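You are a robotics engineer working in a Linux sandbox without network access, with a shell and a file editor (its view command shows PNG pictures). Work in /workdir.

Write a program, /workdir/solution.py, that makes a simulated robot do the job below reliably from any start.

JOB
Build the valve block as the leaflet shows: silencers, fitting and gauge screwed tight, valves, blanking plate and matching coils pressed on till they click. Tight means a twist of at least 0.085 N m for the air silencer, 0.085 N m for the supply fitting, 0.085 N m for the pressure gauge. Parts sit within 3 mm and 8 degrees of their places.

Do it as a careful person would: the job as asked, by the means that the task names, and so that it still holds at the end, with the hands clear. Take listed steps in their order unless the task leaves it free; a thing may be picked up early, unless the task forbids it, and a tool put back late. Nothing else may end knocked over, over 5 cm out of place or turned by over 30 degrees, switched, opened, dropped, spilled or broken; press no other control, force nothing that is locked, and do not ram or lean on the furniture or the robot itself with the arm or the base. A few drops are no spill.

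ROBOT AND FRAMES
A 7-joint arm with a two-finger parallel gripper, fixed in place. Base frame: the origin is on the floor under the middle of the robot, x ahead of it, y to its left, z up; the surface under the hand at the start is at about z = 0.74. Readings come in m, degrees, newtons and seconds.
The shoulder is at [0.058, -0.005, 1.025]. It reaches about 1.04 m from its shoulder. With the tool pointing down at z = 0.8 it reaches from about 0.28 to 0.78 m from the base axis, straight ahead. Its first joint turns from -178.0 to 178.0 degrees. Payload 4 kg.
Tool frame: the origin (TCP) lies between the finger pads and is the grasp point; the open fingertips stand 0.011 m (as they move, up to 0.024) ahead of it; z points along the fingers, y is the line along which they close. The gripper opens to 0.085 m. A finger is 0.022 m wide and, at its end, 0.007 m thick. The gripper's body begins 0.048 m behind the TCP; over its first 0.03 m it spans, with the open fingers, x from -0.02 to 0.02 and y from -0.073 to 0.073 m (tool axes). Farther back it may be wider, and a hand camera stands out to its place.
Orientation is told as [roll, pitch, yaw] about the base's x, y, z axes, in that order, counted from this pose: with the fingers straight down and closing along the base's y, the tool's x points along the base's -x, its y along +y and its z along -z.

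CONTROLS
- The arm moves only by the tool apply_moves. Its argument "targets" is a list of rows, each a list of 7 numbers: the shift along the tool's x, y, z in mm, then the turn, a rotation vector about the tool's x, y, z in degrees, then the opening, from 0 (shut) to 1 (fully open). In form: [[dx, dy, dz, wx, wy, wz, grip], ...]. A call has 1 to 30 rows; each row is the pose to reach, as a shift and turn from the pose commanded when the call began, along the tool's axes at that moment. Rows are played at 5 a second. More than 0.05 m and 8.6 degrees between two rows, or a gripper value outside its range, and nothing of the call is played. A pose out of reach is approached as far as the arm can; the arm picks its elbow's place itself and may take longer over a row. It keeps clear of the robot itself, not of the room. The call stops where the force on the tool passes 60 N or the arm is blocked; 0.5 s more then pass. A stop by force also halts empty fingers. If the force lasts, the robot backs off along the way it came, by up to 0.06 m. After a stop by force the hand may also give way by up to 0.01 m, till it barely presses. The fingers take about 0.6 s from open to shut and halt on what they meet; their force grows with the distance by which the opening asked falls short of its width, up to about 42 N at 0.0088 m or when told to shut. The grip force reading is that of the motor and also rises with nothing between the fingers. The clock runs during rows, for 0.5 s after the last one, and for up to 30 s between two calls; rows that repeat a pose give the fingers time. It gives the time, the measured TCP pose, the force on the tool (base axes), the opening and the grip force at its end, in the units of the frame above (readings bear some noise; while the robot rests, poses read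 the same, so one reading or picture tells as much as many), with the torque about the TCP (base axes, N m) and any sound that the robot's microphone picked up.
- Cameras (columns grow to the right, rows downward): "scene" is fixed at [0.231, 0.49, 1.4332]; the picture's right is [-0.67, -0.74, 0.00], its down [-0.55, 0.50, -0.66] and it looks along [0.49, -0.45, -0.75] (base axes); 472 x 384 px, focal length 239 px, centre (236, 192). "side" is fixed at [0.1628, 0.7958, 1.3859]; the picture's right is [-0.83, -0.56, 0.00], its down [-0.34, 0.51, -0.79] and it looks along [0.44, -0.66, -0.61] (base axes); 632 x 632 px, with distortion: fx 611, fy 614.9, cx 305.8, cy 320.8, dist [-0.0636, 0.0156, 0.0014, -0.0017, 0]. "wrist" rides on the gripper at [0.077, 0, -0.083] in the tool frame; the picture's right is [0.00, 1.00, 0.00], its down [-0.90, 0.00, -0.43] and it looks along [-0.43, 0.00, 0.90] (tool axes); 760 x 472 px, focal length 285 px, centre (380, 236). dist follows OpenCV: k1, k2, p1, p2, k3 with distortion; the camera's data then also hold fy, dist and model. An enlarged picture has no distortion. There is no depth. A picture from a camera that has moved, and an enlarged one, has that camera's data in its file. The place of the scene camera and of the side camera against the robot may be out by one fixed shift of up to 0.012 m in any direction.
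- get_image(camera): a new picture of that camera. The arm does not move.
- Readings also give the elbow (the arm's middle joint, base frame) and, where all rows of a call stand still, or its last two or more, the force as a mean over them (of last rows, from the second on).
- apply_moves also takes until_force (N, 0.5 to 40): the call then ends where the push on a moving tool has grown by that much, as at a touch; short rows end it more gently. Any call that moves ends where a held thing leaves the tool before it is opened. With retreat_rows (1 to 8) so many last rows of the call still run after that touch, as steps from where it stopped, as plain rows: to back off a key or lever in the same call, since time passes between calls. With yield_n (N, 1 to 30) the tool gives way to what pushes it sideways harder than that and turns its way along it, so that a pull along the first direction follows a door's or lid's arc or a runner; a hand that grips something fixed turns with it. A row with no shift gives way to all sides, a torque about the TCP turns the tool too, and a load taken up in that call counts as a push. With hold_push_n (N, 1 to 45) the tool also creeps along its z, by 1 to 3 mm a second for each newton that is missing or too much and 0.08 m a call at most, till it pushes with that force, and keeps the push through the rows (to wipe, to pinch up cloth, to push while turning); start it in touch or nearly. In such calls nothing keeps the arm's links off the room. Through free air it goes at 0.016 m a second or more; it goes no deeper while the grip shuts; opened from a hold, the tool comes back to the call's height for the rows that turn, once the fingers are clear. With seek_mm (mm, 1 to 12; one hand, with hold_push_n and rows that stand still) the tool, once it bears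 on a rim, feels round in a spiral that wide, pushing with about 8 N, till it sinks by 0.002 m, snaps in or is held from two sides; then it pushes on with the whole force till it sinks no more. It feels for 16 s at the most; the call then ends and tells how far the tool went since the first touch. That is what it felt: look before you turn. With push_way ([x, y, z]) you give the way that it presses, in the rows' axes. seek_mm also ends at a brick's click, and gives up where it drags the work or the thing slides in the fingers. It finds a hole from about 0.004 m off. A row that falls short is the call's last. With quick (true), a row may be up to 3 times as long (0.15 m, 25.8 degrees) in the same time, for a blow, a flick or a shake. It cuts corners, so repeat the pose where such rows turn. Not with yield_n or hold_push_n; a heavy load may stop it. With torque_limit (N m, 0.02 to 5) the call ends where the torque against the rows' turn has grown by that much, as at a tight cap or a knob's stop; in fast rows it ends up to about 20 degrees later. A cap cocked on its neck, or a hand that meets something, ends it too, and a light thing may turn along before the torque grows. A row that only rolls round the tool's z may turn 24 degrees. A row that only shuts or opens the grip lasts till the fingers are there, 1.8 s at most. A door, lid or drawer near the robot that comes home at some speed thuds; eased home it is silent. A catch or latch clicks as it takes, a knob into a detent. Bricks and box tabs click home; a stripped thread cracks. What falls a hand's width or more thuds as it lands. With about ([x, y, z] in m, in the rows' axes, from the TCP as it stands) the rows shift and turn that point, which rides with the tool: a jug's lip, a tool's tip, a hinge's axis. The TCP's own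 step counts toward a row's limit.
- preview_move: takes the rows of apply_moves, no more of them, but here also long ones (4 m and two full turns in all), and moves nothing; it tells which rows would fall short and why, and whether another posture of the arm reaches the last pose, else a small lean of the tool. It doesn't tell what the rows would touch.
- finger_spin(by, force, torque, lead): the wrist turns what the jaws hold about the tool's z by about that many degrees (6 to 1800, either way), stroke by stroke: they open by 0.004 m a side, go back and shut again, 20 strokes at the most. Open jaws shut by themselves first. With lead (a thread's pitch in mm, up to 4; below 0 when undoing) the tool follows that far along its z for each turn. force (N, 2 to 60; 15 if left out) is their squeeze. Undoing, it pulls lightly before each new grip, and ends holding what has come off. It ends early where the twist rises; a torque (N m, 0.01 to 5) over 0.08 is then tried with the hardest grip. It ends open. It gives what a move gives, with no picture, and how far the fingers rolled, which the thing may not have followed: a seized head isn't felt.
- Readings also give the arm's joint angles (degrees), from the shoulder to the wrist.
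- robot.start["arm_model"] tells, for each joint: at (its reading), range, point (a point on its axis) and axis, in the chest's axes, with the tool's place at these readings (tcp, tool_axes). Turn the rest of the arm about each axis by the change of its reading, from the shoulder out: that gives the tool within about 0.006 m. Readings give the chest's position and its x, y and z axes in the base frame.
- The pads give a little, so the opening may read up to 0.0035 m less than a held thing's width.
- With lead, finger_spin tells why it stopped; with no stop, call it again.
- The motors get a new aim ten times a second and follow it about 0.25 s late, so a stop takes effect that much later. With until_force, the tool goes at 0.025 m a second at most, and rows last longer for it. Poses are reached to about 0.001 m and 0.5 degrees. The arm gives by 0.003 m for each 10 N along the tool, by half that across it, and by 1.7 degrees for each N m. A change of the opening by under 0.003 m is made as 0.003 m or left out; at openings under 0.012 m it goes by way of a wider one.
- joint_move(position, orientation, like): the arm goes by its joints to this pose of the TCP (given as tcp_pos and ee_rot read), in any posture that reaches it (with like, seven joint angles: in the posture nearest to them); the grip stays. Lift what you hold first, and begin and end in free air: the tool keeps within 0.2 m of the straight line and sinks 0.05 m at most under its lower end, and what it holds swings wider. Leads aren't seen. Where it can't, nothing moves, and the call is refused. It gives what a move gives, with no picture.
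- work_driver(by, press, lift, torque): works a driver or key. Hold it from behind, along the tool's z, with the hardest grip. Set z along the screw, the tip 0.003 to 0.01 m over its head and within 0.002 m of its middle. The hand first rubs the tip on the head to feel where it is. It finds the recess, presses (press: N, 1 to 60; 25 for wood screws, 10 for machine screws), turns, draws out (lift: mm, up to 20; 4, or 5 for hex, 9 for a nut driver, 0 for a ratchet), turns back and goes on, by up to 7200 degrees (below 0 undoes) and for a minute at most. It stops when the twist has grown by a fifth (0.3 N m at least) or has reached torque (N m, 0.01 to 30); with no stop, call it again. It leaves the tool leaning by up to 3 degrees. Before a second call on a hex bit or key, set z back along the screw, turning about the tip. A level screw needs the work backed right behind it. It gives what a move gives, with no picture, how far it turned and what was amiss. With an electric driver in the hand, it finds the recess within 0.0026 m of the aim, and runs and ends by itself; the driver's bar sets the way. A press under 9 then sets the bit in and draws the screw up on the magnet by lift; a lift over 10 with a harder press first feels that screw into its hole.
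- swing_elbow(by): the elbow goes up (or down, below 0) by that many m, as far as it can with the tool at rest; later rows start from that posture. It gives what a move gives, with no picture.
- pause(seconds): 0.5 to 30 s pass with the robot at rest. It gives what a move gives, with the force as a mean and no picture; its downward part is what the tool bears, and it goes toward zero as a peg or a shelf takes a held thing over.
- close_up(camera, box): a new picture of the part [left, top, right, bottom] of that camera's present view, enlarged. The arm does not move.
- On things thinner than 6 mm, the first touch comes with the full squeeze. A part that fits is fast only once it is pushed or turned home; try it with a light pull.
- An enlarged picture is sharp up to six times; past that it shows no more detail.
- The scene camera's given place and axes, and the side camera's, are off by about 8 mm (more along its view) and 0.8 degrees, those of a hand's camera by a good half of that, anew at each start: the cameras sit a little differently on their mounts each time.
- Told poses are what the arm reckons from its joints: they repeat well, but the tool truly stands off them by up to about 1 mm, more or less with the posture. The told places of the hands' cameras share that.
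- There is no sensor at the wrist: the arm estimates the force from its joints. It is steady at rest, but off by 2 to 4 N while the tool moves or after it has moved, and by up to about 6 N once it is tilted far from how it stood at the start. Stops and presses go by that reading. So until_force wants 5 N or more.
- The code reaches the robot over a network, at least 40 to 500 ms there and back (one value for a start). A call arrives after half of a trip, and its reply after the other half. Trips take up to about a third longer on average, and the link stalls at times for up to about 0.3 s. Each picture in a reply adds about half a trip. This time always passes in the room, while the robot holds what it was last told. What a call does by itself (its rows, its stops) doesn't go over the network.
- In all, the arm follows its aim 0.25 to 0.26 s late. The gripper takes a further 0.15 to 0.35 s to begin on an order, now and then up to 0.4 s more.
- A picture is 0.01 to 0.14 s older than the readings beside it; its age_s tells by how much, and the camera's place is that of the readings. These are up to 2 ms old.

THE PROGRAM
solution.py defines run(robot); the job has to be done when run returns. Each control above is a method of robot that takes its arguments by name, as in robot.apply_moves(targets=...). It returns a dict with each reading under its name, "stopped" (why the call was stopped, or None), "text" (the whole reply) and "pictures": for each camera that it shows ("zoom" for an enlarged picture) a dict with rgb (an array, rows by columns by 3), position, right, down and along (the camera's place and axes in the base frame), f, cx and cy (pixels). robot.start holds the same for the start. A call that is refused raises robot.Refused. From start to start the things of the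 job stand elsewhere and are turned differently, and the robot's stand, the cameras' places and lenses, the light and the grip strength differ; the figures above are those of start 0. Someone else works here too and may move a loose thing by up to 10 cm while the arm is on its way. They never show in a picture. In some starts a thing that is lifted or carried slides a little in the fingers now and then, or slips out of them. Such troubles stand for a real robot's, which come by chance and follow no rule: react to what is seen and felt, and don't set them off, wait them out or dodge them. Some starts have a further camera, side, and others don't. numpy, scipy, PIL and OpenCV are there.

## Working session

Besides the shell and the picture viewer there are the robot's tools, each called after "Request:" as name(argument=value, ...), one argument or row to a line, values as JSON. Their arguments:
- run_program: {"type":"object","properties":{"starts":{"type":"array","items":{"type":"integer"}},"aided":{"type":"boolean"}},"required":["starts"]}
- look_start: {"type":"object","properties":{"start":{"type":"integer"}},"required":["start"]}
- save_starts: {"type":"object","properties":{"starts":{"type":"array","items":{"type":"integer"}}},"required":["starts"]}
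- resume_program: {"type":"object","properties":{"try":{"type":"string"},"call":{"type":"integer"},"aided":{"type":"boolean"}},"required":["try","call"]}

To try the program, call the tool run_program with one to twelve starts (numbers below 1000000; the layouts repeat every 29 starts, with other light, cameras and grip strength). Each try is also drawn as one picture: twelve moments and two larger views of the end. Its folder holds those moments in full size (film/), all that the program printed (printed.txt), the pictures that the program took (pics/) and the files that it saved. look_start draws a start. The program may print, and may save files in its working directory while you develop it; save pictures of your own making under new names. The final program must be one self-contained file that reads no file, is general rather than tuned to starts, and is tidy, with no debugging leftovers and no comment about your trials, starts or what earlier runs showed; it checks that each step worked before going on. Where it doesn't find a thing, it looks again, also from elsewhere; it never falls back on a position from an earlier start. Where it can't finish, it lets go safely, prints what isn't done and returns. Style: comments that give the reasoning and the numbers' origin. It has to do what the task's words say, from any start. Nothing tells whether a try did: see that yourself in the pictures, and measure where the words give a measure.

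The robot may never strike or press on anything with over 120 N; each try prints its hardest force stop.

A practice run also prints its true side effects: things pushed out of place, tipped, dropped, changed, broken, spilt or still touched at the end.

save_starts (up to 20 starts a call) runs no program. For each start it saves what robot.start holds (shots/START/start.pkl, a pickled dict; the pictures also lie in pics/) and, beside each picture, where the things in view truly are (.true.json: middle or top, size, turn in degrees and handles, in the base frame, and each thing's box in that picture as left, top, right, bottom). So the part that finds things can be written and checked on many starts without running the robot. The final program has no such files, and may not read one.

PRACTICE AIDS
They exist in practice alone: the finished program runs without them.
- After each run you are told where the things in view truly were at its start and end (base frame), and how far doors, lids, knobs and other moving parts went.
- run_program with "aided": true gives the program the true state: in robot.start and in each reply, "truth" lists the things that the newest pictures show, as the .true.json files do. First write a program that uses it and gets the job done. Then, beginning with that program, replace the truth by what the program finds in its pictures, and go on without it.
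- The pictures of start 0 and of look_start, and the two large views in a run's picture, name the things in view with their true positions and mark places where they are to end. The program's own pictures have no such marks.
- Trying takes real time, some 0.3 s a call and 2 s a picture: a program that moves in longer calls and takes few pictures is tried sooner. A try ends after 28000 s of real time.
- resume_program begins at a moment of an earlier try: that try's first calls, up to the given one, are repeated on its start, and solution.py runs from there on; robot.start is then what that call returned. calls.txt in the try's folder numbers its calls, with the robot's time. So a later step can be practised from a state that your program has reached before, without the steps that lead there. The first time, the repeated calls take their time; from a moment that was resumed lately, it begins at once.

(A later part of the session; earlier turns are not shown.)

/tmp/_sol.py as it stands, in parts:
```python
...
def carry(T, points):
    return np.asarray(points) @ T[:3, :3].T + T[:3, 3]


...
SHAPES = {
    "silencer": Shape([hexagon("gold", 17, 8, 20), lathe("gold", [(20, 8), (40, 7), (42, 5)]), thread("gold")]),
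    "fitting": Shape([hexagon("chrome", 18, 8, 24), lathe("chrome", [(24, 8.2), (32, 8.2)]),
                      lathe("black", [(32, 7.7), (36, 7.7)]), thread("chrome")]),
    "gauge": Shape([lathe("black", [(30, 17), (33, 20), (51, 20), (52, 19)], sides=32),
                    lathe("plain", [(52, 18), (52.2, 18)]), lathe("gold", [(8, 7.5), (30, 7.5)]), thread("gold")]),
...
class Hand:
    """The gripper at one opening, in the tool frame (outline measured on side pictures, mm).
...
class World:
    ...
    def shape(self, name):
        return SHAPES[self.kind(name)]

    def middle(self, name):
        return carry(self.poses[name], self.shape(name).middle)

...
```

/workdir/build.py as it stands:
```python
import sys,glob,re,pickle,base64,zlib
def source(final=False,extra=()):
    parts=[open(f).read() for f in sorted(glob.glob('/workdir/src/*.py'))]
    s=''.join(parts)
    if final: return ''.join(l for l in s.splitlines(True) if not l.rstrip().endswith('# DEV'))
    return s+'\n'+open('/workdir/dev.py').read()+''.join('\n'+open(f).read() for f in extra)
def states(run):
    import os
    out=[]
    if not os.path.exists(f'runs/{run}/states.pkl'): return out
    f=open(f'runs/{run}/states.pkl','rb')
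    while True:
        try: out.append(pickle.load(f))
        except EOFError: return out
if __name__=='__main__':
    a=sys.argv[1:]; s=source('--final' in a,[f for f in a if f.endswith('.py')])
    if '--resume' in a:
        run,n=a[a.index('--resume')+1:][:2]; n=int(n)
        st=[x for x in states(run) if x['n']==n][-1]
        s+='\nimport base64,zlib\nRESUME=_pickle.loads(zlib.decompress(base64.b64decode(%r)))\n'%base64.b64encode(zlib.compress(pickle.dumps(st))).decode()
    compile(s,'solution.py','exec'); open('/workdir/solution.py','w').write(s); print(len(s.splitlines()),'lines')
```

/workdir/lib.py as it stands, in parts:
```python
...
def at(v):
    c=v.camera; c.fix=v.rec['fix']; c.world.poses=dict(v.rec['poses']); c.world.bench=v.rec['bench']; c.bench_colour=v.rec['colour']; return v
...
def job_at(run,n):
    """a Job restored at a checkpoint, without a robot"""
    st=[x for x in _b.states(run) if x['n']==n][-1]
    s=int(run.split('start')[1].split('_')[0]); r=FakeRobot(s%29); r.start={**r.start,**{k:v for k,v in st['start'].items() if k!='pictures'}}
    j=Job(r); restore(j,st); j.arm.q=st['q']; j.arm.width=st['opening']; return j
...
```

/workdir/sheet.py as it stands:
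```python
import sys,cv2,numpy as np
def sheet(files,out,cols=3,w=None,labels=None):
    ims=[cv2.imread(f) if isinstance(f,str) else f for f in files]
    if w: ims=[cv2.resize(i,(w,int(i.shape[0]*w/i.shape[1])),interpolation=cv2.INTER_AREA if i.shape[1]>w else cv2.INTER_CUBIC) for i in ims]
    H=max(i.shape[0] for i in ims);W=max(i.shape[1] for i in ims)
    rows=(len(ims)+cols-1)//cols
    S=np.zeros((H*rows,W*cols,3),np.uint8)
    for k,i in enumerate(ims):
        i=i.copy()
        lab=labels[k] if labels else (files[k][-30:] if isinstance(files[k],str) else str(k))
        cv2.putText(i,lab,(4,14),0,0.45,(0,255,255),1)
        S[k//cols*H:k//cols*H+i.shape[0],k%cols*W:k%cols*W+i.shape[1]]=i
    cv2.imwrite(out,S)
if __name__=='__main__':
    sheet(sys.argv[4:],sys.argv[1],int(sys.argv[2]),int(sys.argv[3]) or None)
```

```bash
cd /workdir && cat src/80_hands.py; cat lg.sh lg2.sh
```

```text
# ---------------------------------------------------------------- picking, placing and fastening

# The task asks for 0.085 N m.  The fingers begin to slip on the silencer's cone at 0.2 to 0.3 N m.
TORQUE, LEAST_TORQUE = 0.15, 0.115
PITCH = 1.3                 # mm; a G 1/4 thread has 1.34
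PUSHES = (22, 32, 42)       # N; push fits take up to 30, and the force reading may be off by 6


class Hands:
    """Carries out the planner's moves and checks each stage."""

    def __init__(self, scene, planner):
        self.scene, self.planner = scene, planner
        self.camera, self.arm, self.world = scene.camera, scene.arm, scene.world

    def go_near(self, T, q):
        found = self.arm.kin.reach(T, q)
        if not found:
            raise Trouble("the place is out of reach")
        self.arm.travel(*found)

    def go_straight(self, T, **options):
        return self.arm.line((self.arm.kin.reach(T, self.arm.q) or [T])[0], **options)

    def back_off(self, by, **options):
        return self.go_straight(shifted(self.arm.T, by), **options)

    def grip(self, name, grasp, q):
        """Close the fingers on a part where it lies."""
        arm, world = self.arm, self.world
        shape, T = world.shape(name), world.poses[name]
        tool = T @ grasp.skew @ grasp.tool
        back = -Planner.BACK * tool[:3, 2]
        self.planner.tried.append(tool)
        arm.grip(self.planner.room(name, tool, grasp)[1])
        self.go_near(shifted(tool, back), q)
        # A last look, from the very posture of the grasp: it may have been moved in the meantime.
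        guess = best_fit(name, [T], leeway(1.5, 0.1, 0.1, 2), [self.camera.take_of(carry(T, shape.corners))])
        log("pre-grasp", name, round(guess.support, 2), round(guess.seen, 2), (guess.moved / ([MM] * 3 + [DEG] * 3)).round(1))  # DEV
        seen = same_roll(guess.T, T) if family(name) in ROUND_GRIPS else guess.T
        if guess.support < (0.5 if name == "fitting" else 0.62) or gap(seen, T)[1] > 10 * DEG:
            raise Trouble(f"the {name} is not as it was")
        world.poses[name], tool = seen, seen @ grasp.skew @ grasp.tool
        self.go_straight(shifted(tool, 0.5 * back))
        if not arm.line(tool, until_force=10):
            raise Trouble(f"the fingers met something on their way to the {name}")
        opening = arm.opening
        arm.grip(0)
        if not -5 * MM < arm.width - grasp.width < 3 * MM:      # the pads give by up to 3.5 mm
            arm.grip(opening)
            raise Trouble(f"the {name} was not gripped as planned")
        arm.held, arm.hold, arm.held_width, arm.clicked = name, inverse(grasp.tool), arm.width, False
        del world.poses[name]

    def pick(self, move):
        arm, T, holder = self.arm, self.world.poses[move.name], holder_for(move.name)
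        self.grip(move.name, move.grasp, move.pick)
        if T[2, 2] > 0.85 and SHAPES[holder].distance(carry(inverse(self.world.poses[holder]), T[None, :3, 3]))[0] < -2 * MM:
            self.draw_out(holder)
        else:
            self.back_off(0.03 * Z, speed=0.06)

    def draw_out(self, holder):
        """Lift the held part out of its holder.  It is set upright first: a leaning one binds and takes the holder along."""
        arm, T = self.arm, self.arm.T @ self.arm.hold
        pivot, R = carry(T, SHANK / 2 * Z), turn(unit(np.cross(T[:3, 2], Z)), angle_between(T[:3, 2], Z))
        if T[2, 2] < math.cos(1.5 * DEG):
            self.go_straight(pose(R, pivot - R @ pivot) @ arm.T)
        upright = arm.T
        self.back_off(0.022 * Z, speed=0.03)
        left = Guess(holder, self.world.poses[holder], FLAT)
        fit([left], [self.camera.take_of(carry(left.T, left.shape.corners))], (4, 3, 2, 1.2, 0.8))
        log("left", holder, round(left.support, 2), round(left.seen, 2), (left.moved / ([MM] * 3 + [DEG] * 3)).round(1))  # DEV
        if left.seen > 0.1 and left.support < 0.45:
            arm.line(upright, until_force=7)
            self.let_go(arm.held, arm.T @ arm.hold)
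            raise Trouble(f"the {holder} came along")

    def check_hold(self, view):
        """Measure how the part sits in the fingers; between flat pads it can slide and tip.

        One picture tells depth and tilt only to some mm and degrees.  The grasp itself is surer than
        that, so the picture's word on these is taken only where the planned hold clearly does not fit.
        """
        arm, name, hold = self.arm, self.arm.held, self.arm.hold
        sigma = np.array([1.5 * MM, 1.5 * MM, 3 * MM, 0.1 * DEG, 5 * DEG, 0.1 * DEG])
        firm = best_fit(name, [hold], leeway(1.5, 0.02, 0.02, 0.02), [view], True)
        free = best_fit(name, [hold], sigma, [view], True)
        if free.support < (0.6 if name == "fitting" else 0.8):
            slides = [pose(turn(Y, a * DEG), (x * MM, 0, z * MM)) @ hold for x in (-6, 0, 6) for z in (0, 7) for a in (-16, 0, 16)]
            free = max(free, best_fit(name, slides, 2 * sigma, [view], True), key=lambda g: g.support)
        has_slid = free.seen > 0.35 and free.support > max(0.7, firm.support + 0.12)
        if has_slid or firm.seen > 0.35 and firm.support > 0.5:
            T = free.T if has_slid else firm.T
            arm.hold = view.hold = same_roll(T, hold) if family(name) in ROUND_GRIPS else T
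        firm_hold, free_hold = (same_roll(g.T, hold) for g in (firm, free))  # DEV
        log("hold", name, "SLID" if has_slid else "", round(firm.support, 2), round(free.support, 2), round(free.seen, 2), ((firm_hold - hold)[:3, 3] / MM).round(1), ((free_hold - hold)[:3, 3] / MM).round(1), (rotvec(free_hold[:3, :3] @ hold[:3, :3].T) / DEG).round(1))  # DEV

    def hover(self, move):
        """Bring the held part over its place and line it up by a picture of both.  Gives its pose there."""
        arm, world, shape = self.arm, self.world, self.world.shape(move.name)
        above = (travel_in(move.name, move.block) + Planner.HOVER) * Z
        for _ in range(3):
            T = move.destination
            self.go_near(shifted(T @ inverse(arm.hold), above), move.place)
            view = self.camera.take_of(np.vstack([carry(arm.T @ arm.hold, shape.corners), carry(T, shape.corners)]),
                                       0.03 if move.block else 0.008)
            self.check_hold(view)
            if not move.block:
                break
            was = world.poses[move.block]
            block = Guess(move.block, was, leeway(1.5, 0.02, 0.02, 0.3))
            fit([block], [view], (3, 2, 1.2, 0.8))
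            log("block", move.block, round(block.support, 2), round(block.seen, 2), (block.moved / ([MM] * 3 + [DEG] * 3)).round(1))  # DEV
            if block.support > 0.5:
                T = block.T @ inverse(was) @ T
                break
            self.scene.locate_block(move.block)
            move.destination = world.poses[move.block] @ inverse(was) @ T
            if gap(move.destination, T)[0] < 1.5 * MM:      # it is where it was, only hard to see from above
                self.go_near(shifted(move.destination @ inverse(arm.hold), above), move.place)
                break
        else:
            raise Trouble(f"the {move.block} is not as it was")
        tool = T @ inverse(arm.hold)
        self.planner.tried.append(tool)
        if gap(tool, T @ move.grasp.tool)[1] > 30 * DEG or world.hand_room(tool, arm.width, floor=False) < 0:
            raise Trouble(f"the {move.name} has slid too far in the fingers")
        return T

    def height(self, T):
        """How far the held part is above its pose T."""
        return (self.arm.measured @ self.arm.hold - T)[2, 3]

    def lower(self, move, T):
        """Bring the part down until it bears on something."""
        tool = T @ inverse(self.arm.hold)
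        self.go_straight(shifted(tool, (travel_in(move.name, move.block) + 4 * MM) * Z))
        self.arm.line(shifted(tool, -0.5 * MM * Z), until_force=7)
        log("lowered", move.name, move.block, round(self.height(T) / MM, 1))  # DEV

    def push_down(self, force, rows, **options):
        self.arm.line(rest=rows, hold_push_n=force, push_way=(-self.arm.T[2, :3]).tolist(), **options)

    def feel_for_hole(self, T):
        """Circle on the rim until the part drops in.  Gives T moved to where that was."""
        arm = self.arm
        self.push_down(10, 2, seek_mm=4)
        arm.relax()
        log("felt", round(self.height(T) / MM, 1), ((arm.measured @ arm.hold - T)[:2, 3] / MM).round(1))  # DEV
        return shifted(T, (arm.measured @ arm.hold - T)[:3, 3] * [1, 1, 0])

    def let_go(self, name, T):
        arm = self.arm
        arm.held, self.world.poses[name] = None, T
        arm.grip(self.planner.room(name, arm.T, Grasp(None, arm.held_width))[1])
        self.back_off(-Planner.BACK * arm.T[:3, 2])

    def enter(self, move, went_in):
        """Bring the held part to its place, by sight and then by feel.  Gives its pose there.

        `went_in` tries and tells whether it is in.
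        """
        for _ in range(3):
            T = self.hover(move)
            self.lower(move, T)
            if went_in(T):
                return T
            T = self.feel_for_hole(T)
            if went_in(T):
                return T
            self.go_straight(shifted(T @ inverse(self.arm.hold), (travel_in(move.name, move.block) + Planner.HOVER) * Z), speed=0.06)
        raise Trouble(f"the {move.name} did not go into its place")

    def put(self, move):
        """Lay the held part on the bench or stand it in its holder, at least half way in."""
        half = travel_in(move.name, move.block) / 2
        self.let_go(move.name, self.enter(move, lambda T: not move.block or self.height(T) < half))

    def press(self, T):
        """Push the held part toward its seat until it clicks.  Tells whether it has at least gone into its holes.

        A valve that is still 8 mm high stands on the rims; more force is of no use there.
        """
        arm = self.arm
        for force, limit in zip(PUSHES, (12 * MM, 7.2 * MM)):
            if not arm.clicked and self.height(T) < limit:
                self.push_down(force, 10)
                log("pressed", arm.held, force, round(self.height(T) / MM, 1), arm.force, arm.clicked)  # DEV
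                arm.relax()
        return arm.clicked or self.height(T) < 5.5 * MM

    def press_on_top(self, name):
        """Press a part home with the fingertips; the pads alone hold only some 25 to 35 N before they slide."""
        arm, found = self.arm, self.planner.push(name)
        if not found:
            raise Trouble(f"there is no room to press on the {name}")
        _, (grasp,), q = found
        tool = self.world.poses[name] @ grasp.tool
        arm.grip(grasp.width)
        self.go_near(shifted(tool, Planner.BACK * Z), q)
        self.go_straight(shifted(tool, 5 * MM * Z))
        arm.clicked = False
        arm.line(shifted(tool, -3 * MM * Z), until_force=7)
        for force in PUSHES[1:]:
            if not arm.clicked:
                self.push_down(force, 10)
                log("pushed", name, force, round((arm.measured - tool)[2, 3] / MM, 1), arm.force, arm.clicked)  # DEV
                arm.relax()
        self.back_off(Planner.BACK * Z)

    def screw(self, name, T):
        """Spin the part that stands in its hole until it is tight."""
        arm = self.arm
        arm.held, self.world.poses[name] = None, T
        tight = 0
        # It takes about three turns.  A weak grip may slip before the full torque; less is still enough.
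        for by, torque in ((1440, TORQUE), (360, TORQUE), (360, TORQUE), (360, LEAST_TORQUE), (360, LEAST_TORQUE), (360, LEAST_TORQUE)):
            arm.call("finger_spin", by=by, force=15, torque=torque, lead=PITCH)
            arm.opening = arm.width
            tight += "torque asked for" in (arm.reply["stopped"] or "")
            if tight == 2:      # the second try shows that the first stop was the seat
                break
        log("screwed", name, tight, round(self.height(T) / MM, 1))  # DEV
        self.back_off(-Planner.BACK * arm.T[:3, 2])
        if tight < 2:
            raise Trouble(f"the {name} did not come tight")

    def recover(self):
        """After any trouble: get the hand empty and into free air."""
        arm, world = self.arm, self.world
        if arm.held and arm.clicked:        # it is fast, and lifting it would lift the manifold
            self.let_go(arm.held, arm.T @ arm.hold)
        for in_holder in (True, False, False):
            if arm.held:
                with contextlib.suppress(Trouble):
                    self.back_off(0.03 * Z, speed=0.06)
                    move = self.planner.set_down(in_holder)
                    log("== set down", move and move.block)  # DEV
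                    if move:
                        self.put(move)
        if arm.held:        # the last way: well over the bench, and down until it bears on something
            spot = carry(world.bench, np.clip(carry(inverse(world.bench), arm.T[:3, 3]), (-0.45, -0.17, 0), (0.45, 0, 1)))
            self.go_straight(pose(arm.T[:3, :3], spot), until_force=6)
            arm.line(pose(arm.T[:3, :3], np.r_[arm.T[:2, 3], BENCH_Z]), until_force=6)
            self.let_go(arm.held, arm.T @ arm.hold)
        if world.hand_room(arm.T, arm.width) < 0.012:
            self.back_off(-Planner.BACK * arm.T[:3, 2])
#!/bin/bash
# lg.sh run : high-level log
grep -v -E "^  #[0-9]+ (picture|t=[0-9.]+ (joint_move|apply_moves))|^[a-z 12]+ \[(\(|\])" runs/$1/log.txt | sed -E 's/ q=\[[^]]*\]//; s/\{.by.: ([0-9]+)[^}]*\}/\1/; s/the twist at the wrist rose to the torque asked for/TIGHT/; s/ gf=[0-9.]+//; s/fingers rolled/rolled/; s/ +/ /g' | cut -c1-${2:-200}
#!/bin/bash
# lg2.sh run from to : call-level log between call numbers
awk -v a=$2 -v b=$3 '{ if ($1 ~ /^#[0-9]+$/) n=substr($1,2)+0; if (n>=a && n<=b) print }' runs/$1/log.txt | grep -v -E "^  #[0-9]+ picture|^[a-z 12]+ \[(\(|\])" | sed -E 's/ q=\[[^]]*\]//; s/the force on the tool changed by as much as was asked/FORCE/; s/, .push_way.*\]\}/}/; s/; the commanded pose.*//; s/ gf=[0-9.]+//; s/apply_moves/am/; s/joint_move/jm/; s/ +/ /g' | cut -c1-${4:-260}
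```

```bash
cd /workdir && ./lg.sh 015_start2 150 | grep -E "==|TROUBLE|Trouble|rouble|REFUSED|calibr" | head -80; tail -5 runs/015_start2/log.txt | cut -c1-200
```

```text
calibrated [-4.94 2.48 -2.69 -0.02 -0.21 0.21] [0.9, 0.41, 0.9, 0.85, 0.82]
== checkpoint 55 silencer 1
== at silencer 1 [0.6952 0.3311 0.7483] 94
== move silencer 1 -> None cost 2.3 lean 90 w 42 [0.5324 0.2754 0.7499]
== checkpoint 76 silencer 1
== at silencer 1 [0.5211 0.292 0.7484] 94
== move silencer 1 -> fitting holder cost 1.1 lean 45 w 16 [0.6724 0.2297 0.7471]
== checkpoint 101 silencer 1
== at silencer 1 [0.6712 0.231 0.7679] 0
== move silencer 1 -> manifold cost 0.2 lean 0 w 16 [0.7195 0.15 0.7634]
== checkpoint 126 silencer 2
== at silencer 2 [0.5345 0.1777 0.7482] 94
== move silencer 2 -> fitting holder cost 1.7 lean 60 w 16 [0.6122 0.2899 0.747 ]
== checkpoint 152 silencer 2
== at silencer 2 [0.6114 0.2915 0.7679] 0
== move silencer 2 -> manifold cost 0.2 lean 0 w 16 [0.669 0.1596 0.7633]
== checkpoint 182 fitting
== at fitting [0.5374 0.0756 0.7488] 90
== move fitting -> fitting holder cost 3.1 lean 60 w 20 [0.6725 0.2898 0.7505]
TROUBLE the fitting slipped out of the fingers
== checkpoint 201 fitting
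== at fitting [0.5981 0.0389 0.7489] 90
== move fitting -> None cost 1.6 lean 90 w 20 [0.522 0.1956 0.749 ]
TROUBLE the fitting slipped out of the fingers
== checkpoint 234 fitting
== at fitting [0.5971 0.1921 0.749 ] 90
TROUBLE there is no room to take the fitting
== checkpoint 253 fitting
== at fitting [0.5972 0.1921 0.749 ] 90
TROUBLE there is no room to take the fitting
== checkpoint 293 fitting
== at fitting [0.5973 0.192 0.7489] 90
TROUBLE there is no room to take the fitting
== checkpoint 301 fitting
== at fitting [0.5974 0.192 0.749 ] 90
TROUBLE there is no room to take the fitting
== checkpoint 340 fitting
== at fitting [0.5974 0.192 0.7489] 90
TROUBLE there is no room to take the fitting
== checkpoint 348 fitting
== at fitting [0.5972 0.1919 0.749 ] 90
TROUBLE there is no room to take the fitting
== checkpoint 387 fitting
== at fitting [0.5973 0.192 0.7489] 90
TROUBLE there is no room to take the fitting
== checkpoint 395 fitting
== at fitting [0.5972 0.1921 0.749 ] 90
TROUBLE there is no room to take the fitting
== checkpoint 438 fitting
== at fitting [0.5972 0.1921 0.749 ] 90
== move fitting -> None cost 3.1 lean 90 w 36 [0.513 0.1291 0.7491]
== checkpoint 456 fitting
== at fitting [0.5221 0.1129 0.7488] 90
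== move fitting -> fitting holder cost 2.2 lean 52 w 20 [0.6119 0.2299 0.7503]
== checkpoint 485 fitting
== at fitting [0.6096 0.2287 0.765 ] 0
== move fitting -> manifold cost 0.7 lean 0 w 18 [0.6594 0.1105 0.7637]
== checkpoint 510 gauge
== at gauge [0.5815 0.3812 0.7598] 90
== move gauge -> fitting holder cost 1.2 lean 52 w 40 [0.6711 0.2888 0.7469]
== checkpoint 544 gauge
== at gauge [0.6708 0.2886 0.773 ] 0
== move gauge -> manifold cost 0.2 lean 0 w 40 [0.7086 0.1018 0.7637]
== checkpoint 569 blue valve
== at blue valve [ 0.7688 -0.4084 0.7495] 90
TROUBLE there is no room to take the blue valve
== checkpoint 582 blue valve
== at blue valve [ 0.7685 -0.4086 0.7494] 90
TROUBLE there is no room to take the blue valve
== checkpoint 593 blue valve
== at blue valve [ 0.7689 -0.4084 0.7496] 90
TROUBLE there is no room to take the blue valve
== checkpoint 604 blue valve
== at blue valve [ 0.7686 -0.4084 0.7493] 90
TROUBLE there is no room to take the blue valve
== checkpoint 646 blue valve
== at blue valve [ 0.7685 -0.4085 0.7494] 90
TROUBLE there is no room to take the blue valve
== checkpoint 657 blue valve
== at blue valve [ 0.7687 -0.4083 0.7496] 90
  #914 t=2337.1 joint_move   p=[0.6453, -0.1885, 1.006] r=[0.1, 7.8, 120.0] F=[1.3, 0.1, 0.7] w=0.0 gf=31.5 err[-0.1  0.2 -0.3] q=[-15, 40, 1, 56, 5, 79, -45] 
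  #915 picture 353 f=662.7 real=2864
block found valve holder [1.0, 1.0, 0.13, 0.16] 1.0 0.2 0.0
TROUBLE dev time cap
TROUBLE the red valve could not be fitted (dev time cap)
```

```bash
cd /workdir && cat src/50_find.py | head -260; cat dev.py | head -120
```

```text
# ---------------------------------------------------------------- finding things

LIKELY, SURE = 0.55, 0.68       # scores: true matches give 0.6 to 0.95, stray ones stay under 0.5


def grid(middle, half, cell, z):
    """Points of a level square; rows run along y and columns along x."""
    steps = np.arange(-round(half / cell), round(half / cell) + 1) * cell
    xs, ys = np.meshgrid(middle[0] + steps, middle[1] + steps)
    return np.dstack([xs, ys, np.full_like(xs, z)])


def find_block(name, views, middle=(0.5, 0.2), half=0.8, cell=3 * MM, within=None):
    """Guesses for a flat block, best first, by the edges of its top face and its holes.

    The pictures are laid onto the plane of that face, where its edges, and only they, fall
    together.  Edge directions are doubled so that it does not matter which side is the brighter.
    """
    shape = SHAPES[name]
    top = shape.corners[:, 2].max()
    plane = grid(middle, half, cell, BENCH_Z + top)
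    field, count = 0, 0
    for view in views:
        pixels = view.project(plane)
        soften = max(0.3, 0.4 * cell * view.f / (view.eye[2] - BENCH_Z))
        flat = view.sample(cv2.GaussianBlur(view.tones(), (0, 0), soften), pixels)
        clear = cv2.erode(view.sample(view.clear(), pixels), np.ones((5, 5)))
        slope = cv2.Sobel(flat, -1, 1, 0) + 1j * cv2.Sobel(flat, -1, 0, 1)
        doubled = (slope ** 2).sum(2)
        field, count = field + clear * doubled / (np.abs(doubled) + 0.03), count + clear
    field = field / np.maximum(count, 1) * (within(plane) if within else 1)
    field = cv2.GaussianBlur(np.dstack([field.real, field.imag]).astype(np.float32), (0, 0), 0.8)
    on_top = (np.abs(shape.edges[:, 2] - top) < 1e-6)
    points, tangents = shape.edges[on_top, :3], shape.edges[on_top, 3:6]
    weights = np.where(shape.is_rim[on_top], 0.4, 1)
    reach, found = math.ceil(shape.radius / cell), []
    for yaw in np.arange(0, 2 * math.pi if name == "manifold" else math.pi, 1.5 * cell / shape.radius):
        R = turn(Z, yaw)
        columns, rows = (np.round(points @ R[:2].T / cell).astype(int) + reach).T
        doubled = -(tangents @ R[:2].T @ [1, 1j]) ** 2 * weights / weights.sum()
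        template = np.zeros((2 * reach + 1, 2 * reach + 1, 2), np.float32)
        np.add.at(template, (rows, columns), np.c_[doubled.real, doubled.imag])
        _, score, _, (column, row) = cv2.minMaxLoc(cv2.matchTemplate(field, template, cv2.TM_CCORR))
        found.append((score, flat_pose(*plane[row + reach, column + reach, :2], BENCH_Z, yaw)))
    return [(score, Guess(name, T, FLAT)) for score, T in distinct(found, 3)]


def distinct(found, count, distance=0.012, angle=25 * DEG):
    """The best few of (score, pose) that differ from one another."""
    kept = []
    for score, T in sorted(found, key=lambda f: -f[0]):
        if len(kept) < count and all(d > distance or a > angle for d, a in (gap(T, other) for _, other in kept)):
            kept.append((score, T))
    return kept


def find_leaflet(bench, views):
    """The leaflet stands somewhere about the middle of the bench, facing the front."""
    guesses = [Guess("leaflet", bench @ flat_pose(x, y, 0, 0), leeway(30, 0.2, 0.05, 3))
               for x in np.arange(-0.15, 0.16, 0.025) for y in np.arange(0, 0.11, 0.02)]
    for guess in guesses:
        fit([guess], views, (15, 10, 6, 3))
    return max(guesses, key=lambda g: g.support * g.seen)


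def attitudes(kind):
    """The ways a part can rest, as rotations before its turn about the vertical, likeliest first."""
    if kind == "silencer":
        return [turn(X, a * DEG) for a in (94, 0, 180)]
    if kind == "fitting":
        return [turn(X, a * DEG) for a in (90, 0, 180)]
    if kind == "gauge":
        return [turn(X, a * DEG) for a in (90, 66, 0, 180)]
    if kind == "plate":
        return [turn(Y, a * DEG) for a in (0, 90, 180, 45)]
    if kind.endswith("coil"):
        return [turn(X, a * DEG) for a in (0, 90, 180)]
    return [turn(Y, a * DEG) for a in (90, -90, 0, 55, -55, 112, -112)] + [turn(X, a * DEG) for a in (90, -90)]


def plain_tops(view):
    """A mask of where the picture should show the bare top of a block, clear of its edges and holes."""
    mask, poses = view.mask(0), view.camera.world.poses
    ring = np.array([turn(Z, a * DEG) @ X for a in range(0, 360, 30)])
    for block in BLOCKS:
        shape = SHAPES[block]
        face = shape.corners[shape.corners[:, 2] > 0]
        view.draw(mask, carry(poses[block], face - 3 * MM * np.sign(face) * [1, 1, 0]), 255)
        for hole in shape.holes:
            view.draw(mask, carry(poses[block], hole[:3] + (hole[3] + 2.5 * MM) * ring), 0)
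    return mask


def evidence(view, plane, paints, name):
    """For each paint and point of the plane: +1 where the picture shows it, -1 where not, 0 if unknown.

    Nothing is known behind the hand, the leaflet and the other parts, and beyond the bench's edge only
    blue and red can be told.  On the grey and white blocks the chrome fitting shows only by its edges.
    """
    world, pixels = view.camera.world, view.project(plane)
    known, off_blocks, on_bench = view.clear(), view.mask(255), view.mask(0)
    view.draw(on_bench, carry(world.bench, SHAPES["bench"].corners * [0.995, 0.99, 1]), 255)
    for other, T in world.poses.items():
        for solid in world.shape(other).solids if other != name else ():
            grown = solid.corners + 0.05 * world.shape(other).radius * np.sign(solid.corners - solid.corners.mean(0))
            view.draw(off_blocks if other in BLOCKS else known, carry(T, grown), 0)
    known, off_blocks, on_bench = (view.sample(mask, pixels) for mask in (known, off_blocks, on_bench))
    tops = view.sample(plain_tops(view), pixels) * known if name == "fitting" and off_blocks.min() < 1 else 0 * known
    maps = []
    for paint in paints:
        seen = view.sample(view.paints()[paint], pixels)
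        weight = known * (1 if paint in ("blue", "red") else on_bench)
        if paint == "chrome":       # it may also mirror the bench or something dark
            seen = seen + 0.25 * view.sample(view.paints()["bench"], pixels) + 0.6 * view.sample(view.paints()["black"], pixels)
            spread = 2 * MM / (plane[0, 1, 0] - plane[0, 0, 0])
            edges = cv2.GaussianBlur(view.sample(view.sharp(), pixels) * tops, (0, 0), spread)
            seen = np.where(tops > 0, np.minimum(1, 6 * edges), seen)
        if paint == "chrome" or name == "fitting":
            weight = weight * np.maximum(off_blocks, tops)
        maps.append((2 * seen - 1) * weight)
    return np.dstack(maps).astype(np.float32), known


def stencil(shape, T, eye, paints, cell):
    """How the part looks from the eye, laid onto the bench round the foot of its middle.

    One layer for each paint; the first also has a negative border, where that paint has to end.
    Small pieces weigh more than their area, since stem and pegs tell which way round a part is.
    """
    reach = math.ceil(1.4 * shape.radius / cell) + 2
    labels = np.zeros((2 * reach + 1, 2 * reach + 1), np.uint8)

    def onto_bench(points):
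        return (eye + (points - eye) * (BENCH_Z - eye[2]) / (points[..., 2:] - eye[2]))[..., :2]

    origin, local_z = onto_bench(carry(T, shape.middle)), carry(inverse(T), eye)[2]
    table = np.zeros((len(shape.solids) + 1, len(paints)), np.float32)
    # The solids are stacked along the part's z, so the one nearest to the eye in z covers the others.
    for k in np.argsort([-max(0, s.corners[:, 2].min() - local_z, local_z - s.corners[:, 2].max()) for s in shape.solids]):
        solid = shape.solids[k]
        corners = ((onto_bench(carry(T, solid.corners)) - origin) / cell + reach) * 16
        cv2.fillConvexPoly(labels, cv2.convexHull(corners.astype(np.int32)), int(k) + 1, shift=4, lineType=4)
        table[k + 1, paints.index(solid.paint)] = (shape.solids[0].hull.area / solid.hull.area) ** 0.4
    layers, border = table[labels], 2 * round(3 * MM / cell) + 1
    layers[..., 0] -= (cv2.dilate(labels, np.ones((border, border))) > 0) & (labels == 0)
    return layers / np.abs(layers).sum()


def paints_of(shape):
    return list(dict.fromkeys(solid.paint for solid in shape.solids))


def likely_spots(name, views, middle, half):
    """Places on the bench where the part's main paint shows near sharp edges (shadows have none)."""
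    shape, world, cell = SHAPES[World.kind(name)], views[0].camera.world, 2 * MM
    plane = grid(middle, half, cell, BENCH_Z + 15 * MM)
    paints, total, weight = paints_of(shape), 0, 0
    for view in views:
        maps, known = evidence(view, plane, paints, name)
        shown = np.maximum(maps[..., 0], 0)
        if name == "fitting":       # its black collar shows on any ground
            shown = shown + 2 * np.maximum(maps[..., 1], 0)
        edges = view.sample(view.sharp(), view.project(plane)) * cv2.erode(known * (np.abs(maps).max(2) > 0.05), np.ones((3, 3)))
        total, weight = total + shown * np.minimum(1, 8 * cv2.GaussianBlur(edges, (0, 0), 3)), weight + known
    score = cv2.GaussianBlur(total / np.maximum(weight, 1) * world.on_bench(plane), (0, 0), 0.3 * shape.radius / cell)
    spots, least = [], max(0.04, 0.3 * score.max())
    while score.max() > least and len(spots) < 6:
        at = cv2.minMaxLoc(score)[3]
        spots.append(plane[at[1], at[0]])
        cv2.circle(score, at, int((shape.radius + 8 * MM) / cell), 0, -1)
    return spots


def match_part(name, views, spot):
    """(score, pose) for each way the part may rest near the spot, by its paints in all the pictures."""
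    kind = World.kind(name)
    shape = SHAPES[kind]
    paints, cell, slack = paints_of(shape), shape.radius / 20, 14
    lifts, laid = np.arange(0, 37, 4) * MM, []
    for view in views:
        if view.shows(view.project(spot)):
            # The picture is laid onto the bench round the spot; a part that lies higher shows farther out.
            drift = (spot - view.eye)[:2] / (view.eye[2] - spot[2])
            reach = 31 + slack + math.ceil(np.abs(drift).max() * 0.05 / cell)
            maps, known = evidence(view, grid(spot[:2] + drift * (spot[2] - BENCH_Z), reach * cell, cell, BENCH_Z), paints, name)
            laid.append((known[reach - 25:reach + 26, reach - 25:reach + 26].mean(), view, maps, drift))
    chosen = []
    for share, view, maps, drift in sorted(laid, key=lambda entry: -entry[0]):      # the fullest picture from each place
        if share > 0.25 and all(np.linalg.norm(view.eye - other.eye) > 0.02 for other, _, _ in chosen):
            chosen.append((view, maps, drift))
    found, ground = [], views[0].camera.world.ground(grid(spot, slack * cell, cell, 0))
    for rank, attitude in enumerate(attitudes(kind) if chosen else ()):
        # Over a block the part lies on its top or stands in a hole; low places are likelier than high ones.
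        sunk = ground - (SHANK if attitude[2, 2] > 0.99 else 0) - lifts[:, None, None]
        prior = -1.5 * np.abs(sunk) - 30 * np.maximum(0, sunk - 2 * MM)
        is_round = abs(attitude[2, 2]) > 0.99 and shape.radius < 0.04
        for yaw in [0] if is_round else np.arange(0, 180 if kind == "plate" and rank % 2 == 0 else 360, 15) * DEG:
            R = turn(Z, yaw) @ attitude
            resting = BENCH_Z - ((shape.corners - shape.middle) @ R[2]).min()
            T = pose(R, np.r_[spot[:2], resting] - R @ shape.middle)
            scores = prior.copy()
            for view, maps, drift in chosen:
                fits = cv2.matchTemplate(maps, stencil(shape, T, view.eye, paints, cell), cv2.TM_CCORR)
                for k, lift in enumerate(lifts):
                    centre = (len(fits) - 1) / 2 + drift * (resting + lift - spot[2]) / cell
                    scores[k] += cv2.getRectSubPix(fits, scores.shape[1:], tuple(centre)) / len(chosen)
            k, row, column = np.unravel_index(scores.argmax(), scores.shape)
            found.append((scores.max() - 0.01 * rank, shifted(T, [(column - slack) * cell, (row - slack) * cell, lifts[k]])))
    return found


def paint_score(guess, views):
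    """How well the part's paints agree with the pictures, from -1 to 1."""
    paints, cell, scores = paints_of(guess.shape), 0.8 * MM, [(0, 0)]
    for view in views:
        T = guess.placed(view)
        layers = stencil(guess.shape, T, view.eye, paints, cell)
        foot = view.on_plane(view.project(carry(T, guess.shape.middle)), BENCH_Z)[0]
        maps, known = evidence(view, grid(foot, len(layers) // 2 * cell, cell, BENCH_Z), paints, guess.name)
        scores.append(((layers * maps).sum(), (np.abs(layers).sum(2) * known).sum()))
    total, weight = np.sum(scores, axis=0)
    return float(total / max(weight, 0.7))


def rate(guess, views, reaches=(5, 4, 3, 2, 1.2, 0.8)):
    """Fit the guess to the pictures that show it and score it; 1 would be a perfect match."""
    views = [v for v in views if v.shows(v.project(carry(guess.placed(v), guess.shape.middle)))]
    fit([guess], views, reaches)
    trust = 0.25 if guess.name == "fitting" else 0.5        # chrome shows whatever it mirrors
    guess.score = trust * paint_score(guess, views) + (1 - trust) * guess.support
    if views:       # no part lies inside a block, but for its thread or pegs
        body = carry(guess.T, guess.shape.skin[guess.shape.skin[:, 2] > SHANK - MM])
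        poses = views[0].camera.world.poses
        depth = -min(SHAPES[block].distance(carry(inverse(poses[block]), body)).min() for block in BLOCKS)
        guess.score -= 40 * max(0, depth - 3 * MM)
    return guess


def find_part(name, views, middle, half, expected=None):
    """Guesses for a part within `half` of `middle`, best first; `expected` is a pose worth trying."""
    found = [distinct(match_part(name, views, spot), 5) for spot in likely_spots(name, views, middle, half)]
    found = distinct([way for ways in found for way in ways if way[0] > max(0.05, ways[0][0] - 0.15)], 12)
    starts = [T for rough, T in found if rough > found[0][0] - 0.3] + ([] if expected is None else [expected])
    guesses = [rate(Guess(name, T, LOOSE), views) for T in starts]
    if guesses:
        best = max(guesses, key=lambda g: g.score)
        if 0.3 < best.score < LIKELY + 0.05:        # the fit may have caught on the next edge but one
            guesses += [rate(Guess(name, shifted(best.T, turn(Z, a * DEG) @ X * 4 * MM), LOOSE), views, (3, 2, 2, 1.2, 0.8))
                        for a in range(0, 360, 60)]
            best = max(guesses, key=lambda g: g.score)
        guesses += [rate(Guess(name, T, LOOSE), views) for T in ways_round(name, best.T)[1:]]
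    guesses.sort(key=lambda g: -g.score)
    log(name, [(round(g.score, 2), round(g.support, 2), carry(g.T, g.shape.middle).round(3).tolist(), round(math.degrees(math.acos(g.T[2, 2])))) for g in guesses][:VERBOSE])  # DEV
    return guesses
import pickle as _pickle, time as _time
_LOG=None; _N=[0]; _T0=_time.time()
def log(*a):
    global _LOG
    if _LOG is None: _LOG=open('log.txt','w')
    np.set_printoptions(suppress=True,precision=4,linewidth=170)
    print(*a,file=_LOG,flush=True)
def log_call(control,arguments,reply,goal):
    _N[0]+=1
    extra=[l for l in reply['text'].split('\n') if not l.startswith(('t:','tcp_pos','ee_rot','force:','moment:','gripper_width','grip_force','joint angles','elbow','chest','joints allow','mean force','truth'))]
    a={k:v for k,v in arguments.items() if k not in('targets','position','orientation','like')}
    e='' if goal is None else 'err%s'%((np.array(reply['tcp_pos'])-goal[:3,3])*1000).round(1)
    log(f"  #{_N[0]} t={reply['t']} {control} {len(arguments.get('targets',[])) or ''} {a or ''} p={reply['tcp_pos']} r={reply['ee_rot']} F={reply['force']} w={reply['gripper_width']*1000:.1f} gf={reply['grip_force']} {e} q={np.round(reply['joint angles']).astype(int).tolist()}",' | '.join(extra))
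PICS=[]; TRUTH=[None]
def log_picture(camera,picture):
    _N[0]+=1
    ok,b=cv2.imencode('.png',picture['rgb'])
    rec=dict(truth=TRUTH[0],n=_N[0],pic={k:v for k,v in picture.items() if k!='rgb'},png=b,width=camera.arm.width,fix=camera.fix.copy(),poses={k:v.copy() for k,v in camera.world.poses.items()},held=camera.arm.held,hold=camera.arm.hold,bench=camera.world.bench,colour=camera.bench_colour)
    with open('views.pkl','ab') as f: _pickle.dump(rec,f)
    PICS.append(_N[0]); log(f'  #{_N[0]} picture {len(PICS)-1} f={picture["f"]} real={_time.time()-_T0:.0f}')
VERBOSE=3
RESUME=None
class _Resumed:
    def __init__(s,robot): s._r=robot; s.start={**robot.start,**RESUME['start']}; _N[0]=RESUME['n']; s.start['pictures']['wrist']['rgb']=np.zeros(RESUME['shape'],np.uint8)
    def __getattr__(s,k): return getattr(s._r,k)
def checkpoint(job,label):
    if _time.time()-_T0>2700: raise Trouble('dev time cap')
    w=job.world; s=job.arm.robot.start; p=dict(s['pictures']['wrist']); p['rgb']=np.zeros_like(p['rgb'])
    st=dict(n=_N[0],label=label,poses=dict(w.poses),fitted=list(w.fitted),bench=w.bench,fix=job.camera.fix,colour=job.camera.bench_colour,T=job.arm.T,opening=job.arm.opening,q=job.arm.q,
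            start={**{k:s[k] for k in('arm_model','chest axes','chest position')},'pictures':{'wrist':p}})
    p['rgb']=np.broadcast_to(np.uint8(0),p['rgb'].shape); st['start']['pictures']['wrist']={k:v for k,v in p.items() if k!='rgb'}; st['shape']=p['rgb'].shape
    with open('states.pkl','ab') as f: _pickle.dump(st,f)
    log('== checkpoint',_N[0],label)
def restore(job,st=None):
    st=st or RESUME; w=job.world; w.poses=dict(st['poses']); w.fitted=list(st['fitted']); w.bench=st['bench']; job.camera.fix=st['fix']; job.camera.bench_colour=st['colour']; job.arm.T=st['T']; job.arm.opening=st['opening']
    job.scene.set_fences()
def log_trouble(t):
    import traceback
    log('TROUBLE',t if isinstance(t,Trouble) else 'BUG '+traceback.format_exc())
```

```bash
cd /workdir && ./lg.sh 015_start2 150 | grep -E "==|TROUBLE|Trouble|rouble|REFUSED|calibr" | tail -n +81 | head -60; cat lib.py | head -90; cat t2.py
```

```text
TROUBLE there is no room to take the blue valve
== checkpoint 700 blue valve
== at blue valve [ 0.7685 -0.4084 0.7494] 90
TROUBLE there is no room to take the blue valve
== checkpoint 711 blue valve
== at blue valve [ 0.7686 -0.4084 0.7494] 90
== move blue valve -> None cost 4.4 lean 150 w 76 [0.522 0.1461 0.75 ]
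== checkpoint 767 blue valve
== at blue valve [0.5216 0.1137 0.7495] 90
== move blue valve -> valve holder cost 3.1 lean 60 w 76 [ 0.6776 -0.2681 0.7471]
== checkpoint 793 blue valve
== at blue valve [ 0.6779 -0.2676 0.7793] 0
== move blue valve -> manifold cost 0.9 lean 0 w 20 [0.6751 0.0599 0.7635]
== checkpoint 824 red valve
== at red valve [ 0.5296 -0.1068 0.7498] 90
== move red valve -> valve holder cost 3.0 lean 60 w 76 [ 0.678 -0.222 0.7471]
TROUBLE the red valve slipped out of the fingers
TROUBLE dev time cap
TROUBLE dev time cap
TROUBLE dev time cap
TROUBLE dev time cap
TROUBLE dev time cap
TROUBLE dev time cap
TROUBLE dev time cap
TROUBLE dev time cap
TROUBLE dev time cap
TROUBLE dev time cap
TROUBLE dev time cap
TROUBLE dev time cap
TROUBLE dev time cap
TROUBLE the red valve could not be fitted (dev time cap)
import sys,pickle,time
sys.path.insert(0,'/workdir')
from build import source
open('/tmp/_sol.py','w').write(source())
exec(compile(source(),'/tmp/_sol.py','exec'))
from sheet import sheet
np.set_printoptions(suppress=True,precision=4,linewidth=170)
def log(*a): print(*a)
class FakeRobot:
    class Refused(Exception): pass
    def __init__(s,n): s.start=pickle.load(open(f'/workdir/shots/{n}/start.pkl','rb'))
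def load_views(run,cam):
    out=[]; import glob
    f=open(glob.glob(f'/workdir/runs/{run}/views.pkl')[0],'rb')
    while True:
        try: r=pickle.load(f)
        except EOFError: return out
        v=View(cam,dict(r['pic'],rgb=cv2.imdecode(r['png'],1)),r['width']); v.rec=r; out.append(v)
def bright(v,g=.65): return (255*(v.rgb[:,:,::-1]/255.)**g).astype(np.uint8).copy()
def setup(n,run='008'):
    r=FakeRobot(n%29 if n>39 else n); w=World(); a=Arm(r,w); c=Camera(a)
    V=load_views(f'{run}_start{n}',c)
    return w,a,c,V
def yaw_of(T): return math.degrees(math.atan2(T[1,0],T[0,0]))
def draw(v,gs,im=None,g=.75):
    im=bright(v,g) if im is None else im
    for q in gs:
        P=visible_edges(q.shape,q.placed(v),v.eye)[0]
        for u in v.project(P):
            if v.shows(u): cv2.circle(im,tuple((u*16).astype(int).tolist()),10,(255,0,255),-1,cv2.LINE_AA,4)
    return im
def truth(n):
    import tab
    out=[]
    for t in tab.things(n%29 if n>39 else n):
        if 'module' in t['name'] or 'label' in t['name']: continue
        out.append(t)
    return out
def fixs(c): return np.r_[c.fix[:3,3]/MM,rotvec(c.fix[:3,:3])/DEG].round(2)
TN={'silencer':'air silencer','fitting':'supply fitting','gauge':'pressure gauge','plate':'blanking plate','manifold':'valve manifold'}
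def tname(name):
    k=World.kind(name); return TN.get(k,k.replace(' coil',' solenoid coil'))
def err(g,tr):
    m=carry(g.T,g.shape.middle); c=[t for t in tr if t['name']==tname(g.name)]
    if not c: return 'no truth',m.round(3)
    t=min(c,key=lambda t:np.linalg.norm(m-t['centre']))
    return ((m-t['centre'])/MM).round(1).tolist(),round(math.degrees(math.acos(g.T[2,2]))),t['tilt']
def paintmap(v):
    p=v.paints(); col={'blue':(255,80,0),'red':(0,0,255),'gold':(0,220,255),'black':(60,0,60),'bench':(90,110,120),'chrome':(255,255,255)}
    return np.clip(sum(p[k][...,None]/255*np.array(c) for k,c in col.items()),0,255).astype(np.uint8)
def replay(run):
    """views with the world as it was when each was taken"""
    n=int(run.split('start')[1].split('_')[0]); r=FakeRobot(n%29); w=World(); a=Arm(r,w); c=Camera(a); V=load_views(run,c)
    for v in V: v.held,v.hold=v.rec['held'],v.rec['hold']
    return w,a,c,V
def at(v):
    c=v.camera; c.fix=v.rec['fix']; c.world.poses=dict(v.rec['poses']); c.world.bench=v.rec['bench']; c.bench_colour=v.rec['colour']; return v
def overlay(v,g=.6,extra=(),hand=False,keep=False):
    if not keep: at(v)
    im=bright(v,g); G=[Guess(k,T,LOOSE) for k,T in v.camera.world.poses.items()]+([Guess(v.held,v.hold,LOOSE,True)] if v.held else [])
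    for q in G+list(extra):
        P=visible_edges(q.shape,q.placed(v),v.eye)[0]; P=P[~v.hidden(P,[q.name])]
        for u in v.project(P): cv2.circle(im,tuple((u*16).astype(int).tolist()),9,(0,255,0) if q in extra else (255,0,255),-1,cv2.LINE_AA,4)
    if hand:
        for s in Hand.at(v.width).pads[::2]:
            for u in v.project(carry(v.tool,s.edges(1*MM)[:,:3])):
                if v.shows(u): cv2.circle(im,tuple((u*16).astype(int).tolist()),9,(255,255,0),-1,cv2.LINE_AA,4)
    return im
import build as _b
def job_at(run,n):
    """a Job restored at a checkpoint, without a robot"""
    st=[x for x in _b.states(run) if x['n']==n][-1]
    s=int(run.split('start')[1].split('_')[0]); r=FakeRobot(s%29); r.start={**r.start,**{k:v for k,v in st['start'].items() if k!='pictures'}}
    j=Job(r); restore(j,st); j.arm.q=st['q']; j.arm.width=st['opening']; return j
def views_near(run,*ns):
    w,a,c,V=replay(run); idx={v.rec['n']:v for v in V}
    return [idx[min(k for k in idx if k>=n)] for n in ns]
from lib import *
import lib; lib.log=lambda *a:0
for n in map(int,sys.argv[1:]):
    w,a,c,V=setup(n); w.bench,w.poses,c.bench_colour,G=pickle.load(open(f'close008_{n}.pkl','rb')); Scene(c).set_fences()
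    for k in PARTS:
        T=w.poses[k]
        if 'coil' in k: T=flat_pose(*T[:2,3],.74,0)
        low=carry(T,w.shape(k).corners)[:,2].min()
        w.poses[k]=shifted(T,Z*(.74-low)) if low<.7415 else T
    P=Planner(a)
    for name,(block,S) in STEPS.items():
        goal=w.poses[block]@S; t=time.time(); out=[]
        for k in range(5):
            try: m=P.next_move(name,goal,block)
            except Trouble as e: out.append('NONE'); break
            out.append(f'{m.name if m.name!=name else ""}>{m.block} {m.cost:.1f} {angle_between(m.grasp.tool[:3,2],-Z)/DEG:.0f}'); w.poses[m.name]=m.destination
            if m.block==block: break
        print(n,name,out,round(time.time()-t,1))
        w.poses[name]=goal; w.fitted.append(name)
```

```bash
cd /workdir && cat >> lib.py <<'EOF'
def top(w,centre=None,half=0.35,px=700,hands=(),marks=()):
    """plan view of the world"""
    c=np.array(centre if centre is not None else w.bench[:2,3])[:2]; im=np.full((px,px,3),255,np.uint8)
    def uv(P): P=np.asarray(P)[...,:2]-c; return np.stack([px/2-P[...,1]/half*px/2,px/2-P[...,0]/half*px/2],-1)
    col={'blue':(255,80,0),'red':(0,0,255),'gold':(0,190,235),'black':(40,40,40),'beige':(200,220,235),'chrome':(170,170,170),'plain':(220,220,220),'grey':(150,150,150),'white':(240,240,240)}
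    def poly(P,k): 
        h=cv2.convexHull((uv(P)*16).astype(np.int32)); cv2.fillConvexPoly(im,h,k,cv2.LINE_AA,4); cv2.polylines(im,[h],True,(0,0,0),1,cv2.LINE_AA,4)
    poly(carry(w.bench,SHAPES['bench'].corners),col['beige'])
    S=[(carry(T,s.corners),s.paint) for n,T in w.poses.items() for s in w.shape(n).solids]
    for P,p in sorted(S,key=lambda e:e[0][:,2].max()): poly(P,col[p])
    for r in (.5,.6,.7,.8,.9,1.0): cv2.circle(im,tuple(uv(np.array([.058,0])).astype(int).tolist()),int(r/half*px/2),(0,160,0),1)
    for T,wd in hands:
        h=Hand.at(wd)
        for s in h.pads+h.links: cv2.polylines(im,[cv2.convexHull((uv(carry(T,s.corners))*16).astype(np.int32))],True,(255,0,255),1,cv2.LINE_AA,4)
    for m in marks: cv2.circle(im,tuple(uv(m).astype(int).tolist()),3,(0,200,0),-1)
    return im
EOF
cat > t10.py <<'EOF'
from lib import *
ims=[]
for run,n,name in(('015_start2',234,'fitting'),('015_start2',569,'blue valve')):
    j=job_at(run,n); j2=job_at(run,[s['n'] for s in _b.states(run) if s['n']>n][0]) if 0 else None
    nn=[s['n'] for s in __import__('build').states(run) if s['n']>n][0]; j=job_at(run,nn)
    ims.append(top(j.world,j.world.middle(name),.2,500))
S=__import__('build').states('015_start7'); print([(s['n'],s['label']) for s in S])
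j=job_at('015_start7',S[-1]['n']); ims.append(top(j.world,j.world.middle('blue valve'),.2,500))
cv2.imwrite('v/a.png',np.hstack(ims))
EOF
python3 t10.py
```

```text
[(51, 'silencer 1'), (75, 'silencer 1'), (106, 'silencer 2'), (131, 'silencer 2'), (156, 'fitting'), (176, 'fitting'), (201, 'fitting'), (227, 'gauge'), (252, 'gauge'), (277, 'blue valve'), (288, 'blue valve'), (298, 'blue valve'), (308, 'blue valve'), (347, 'blue valve'), (357, 'blue valve'), (396, 'blue valve'), (406, 'blue valve'), (445, 'blue valve'), (455, 'blue valve'), (494, 'blue valve'), (504, 'blue valve'), (543, 'blue valve'), (553, 'blue valve')]
```

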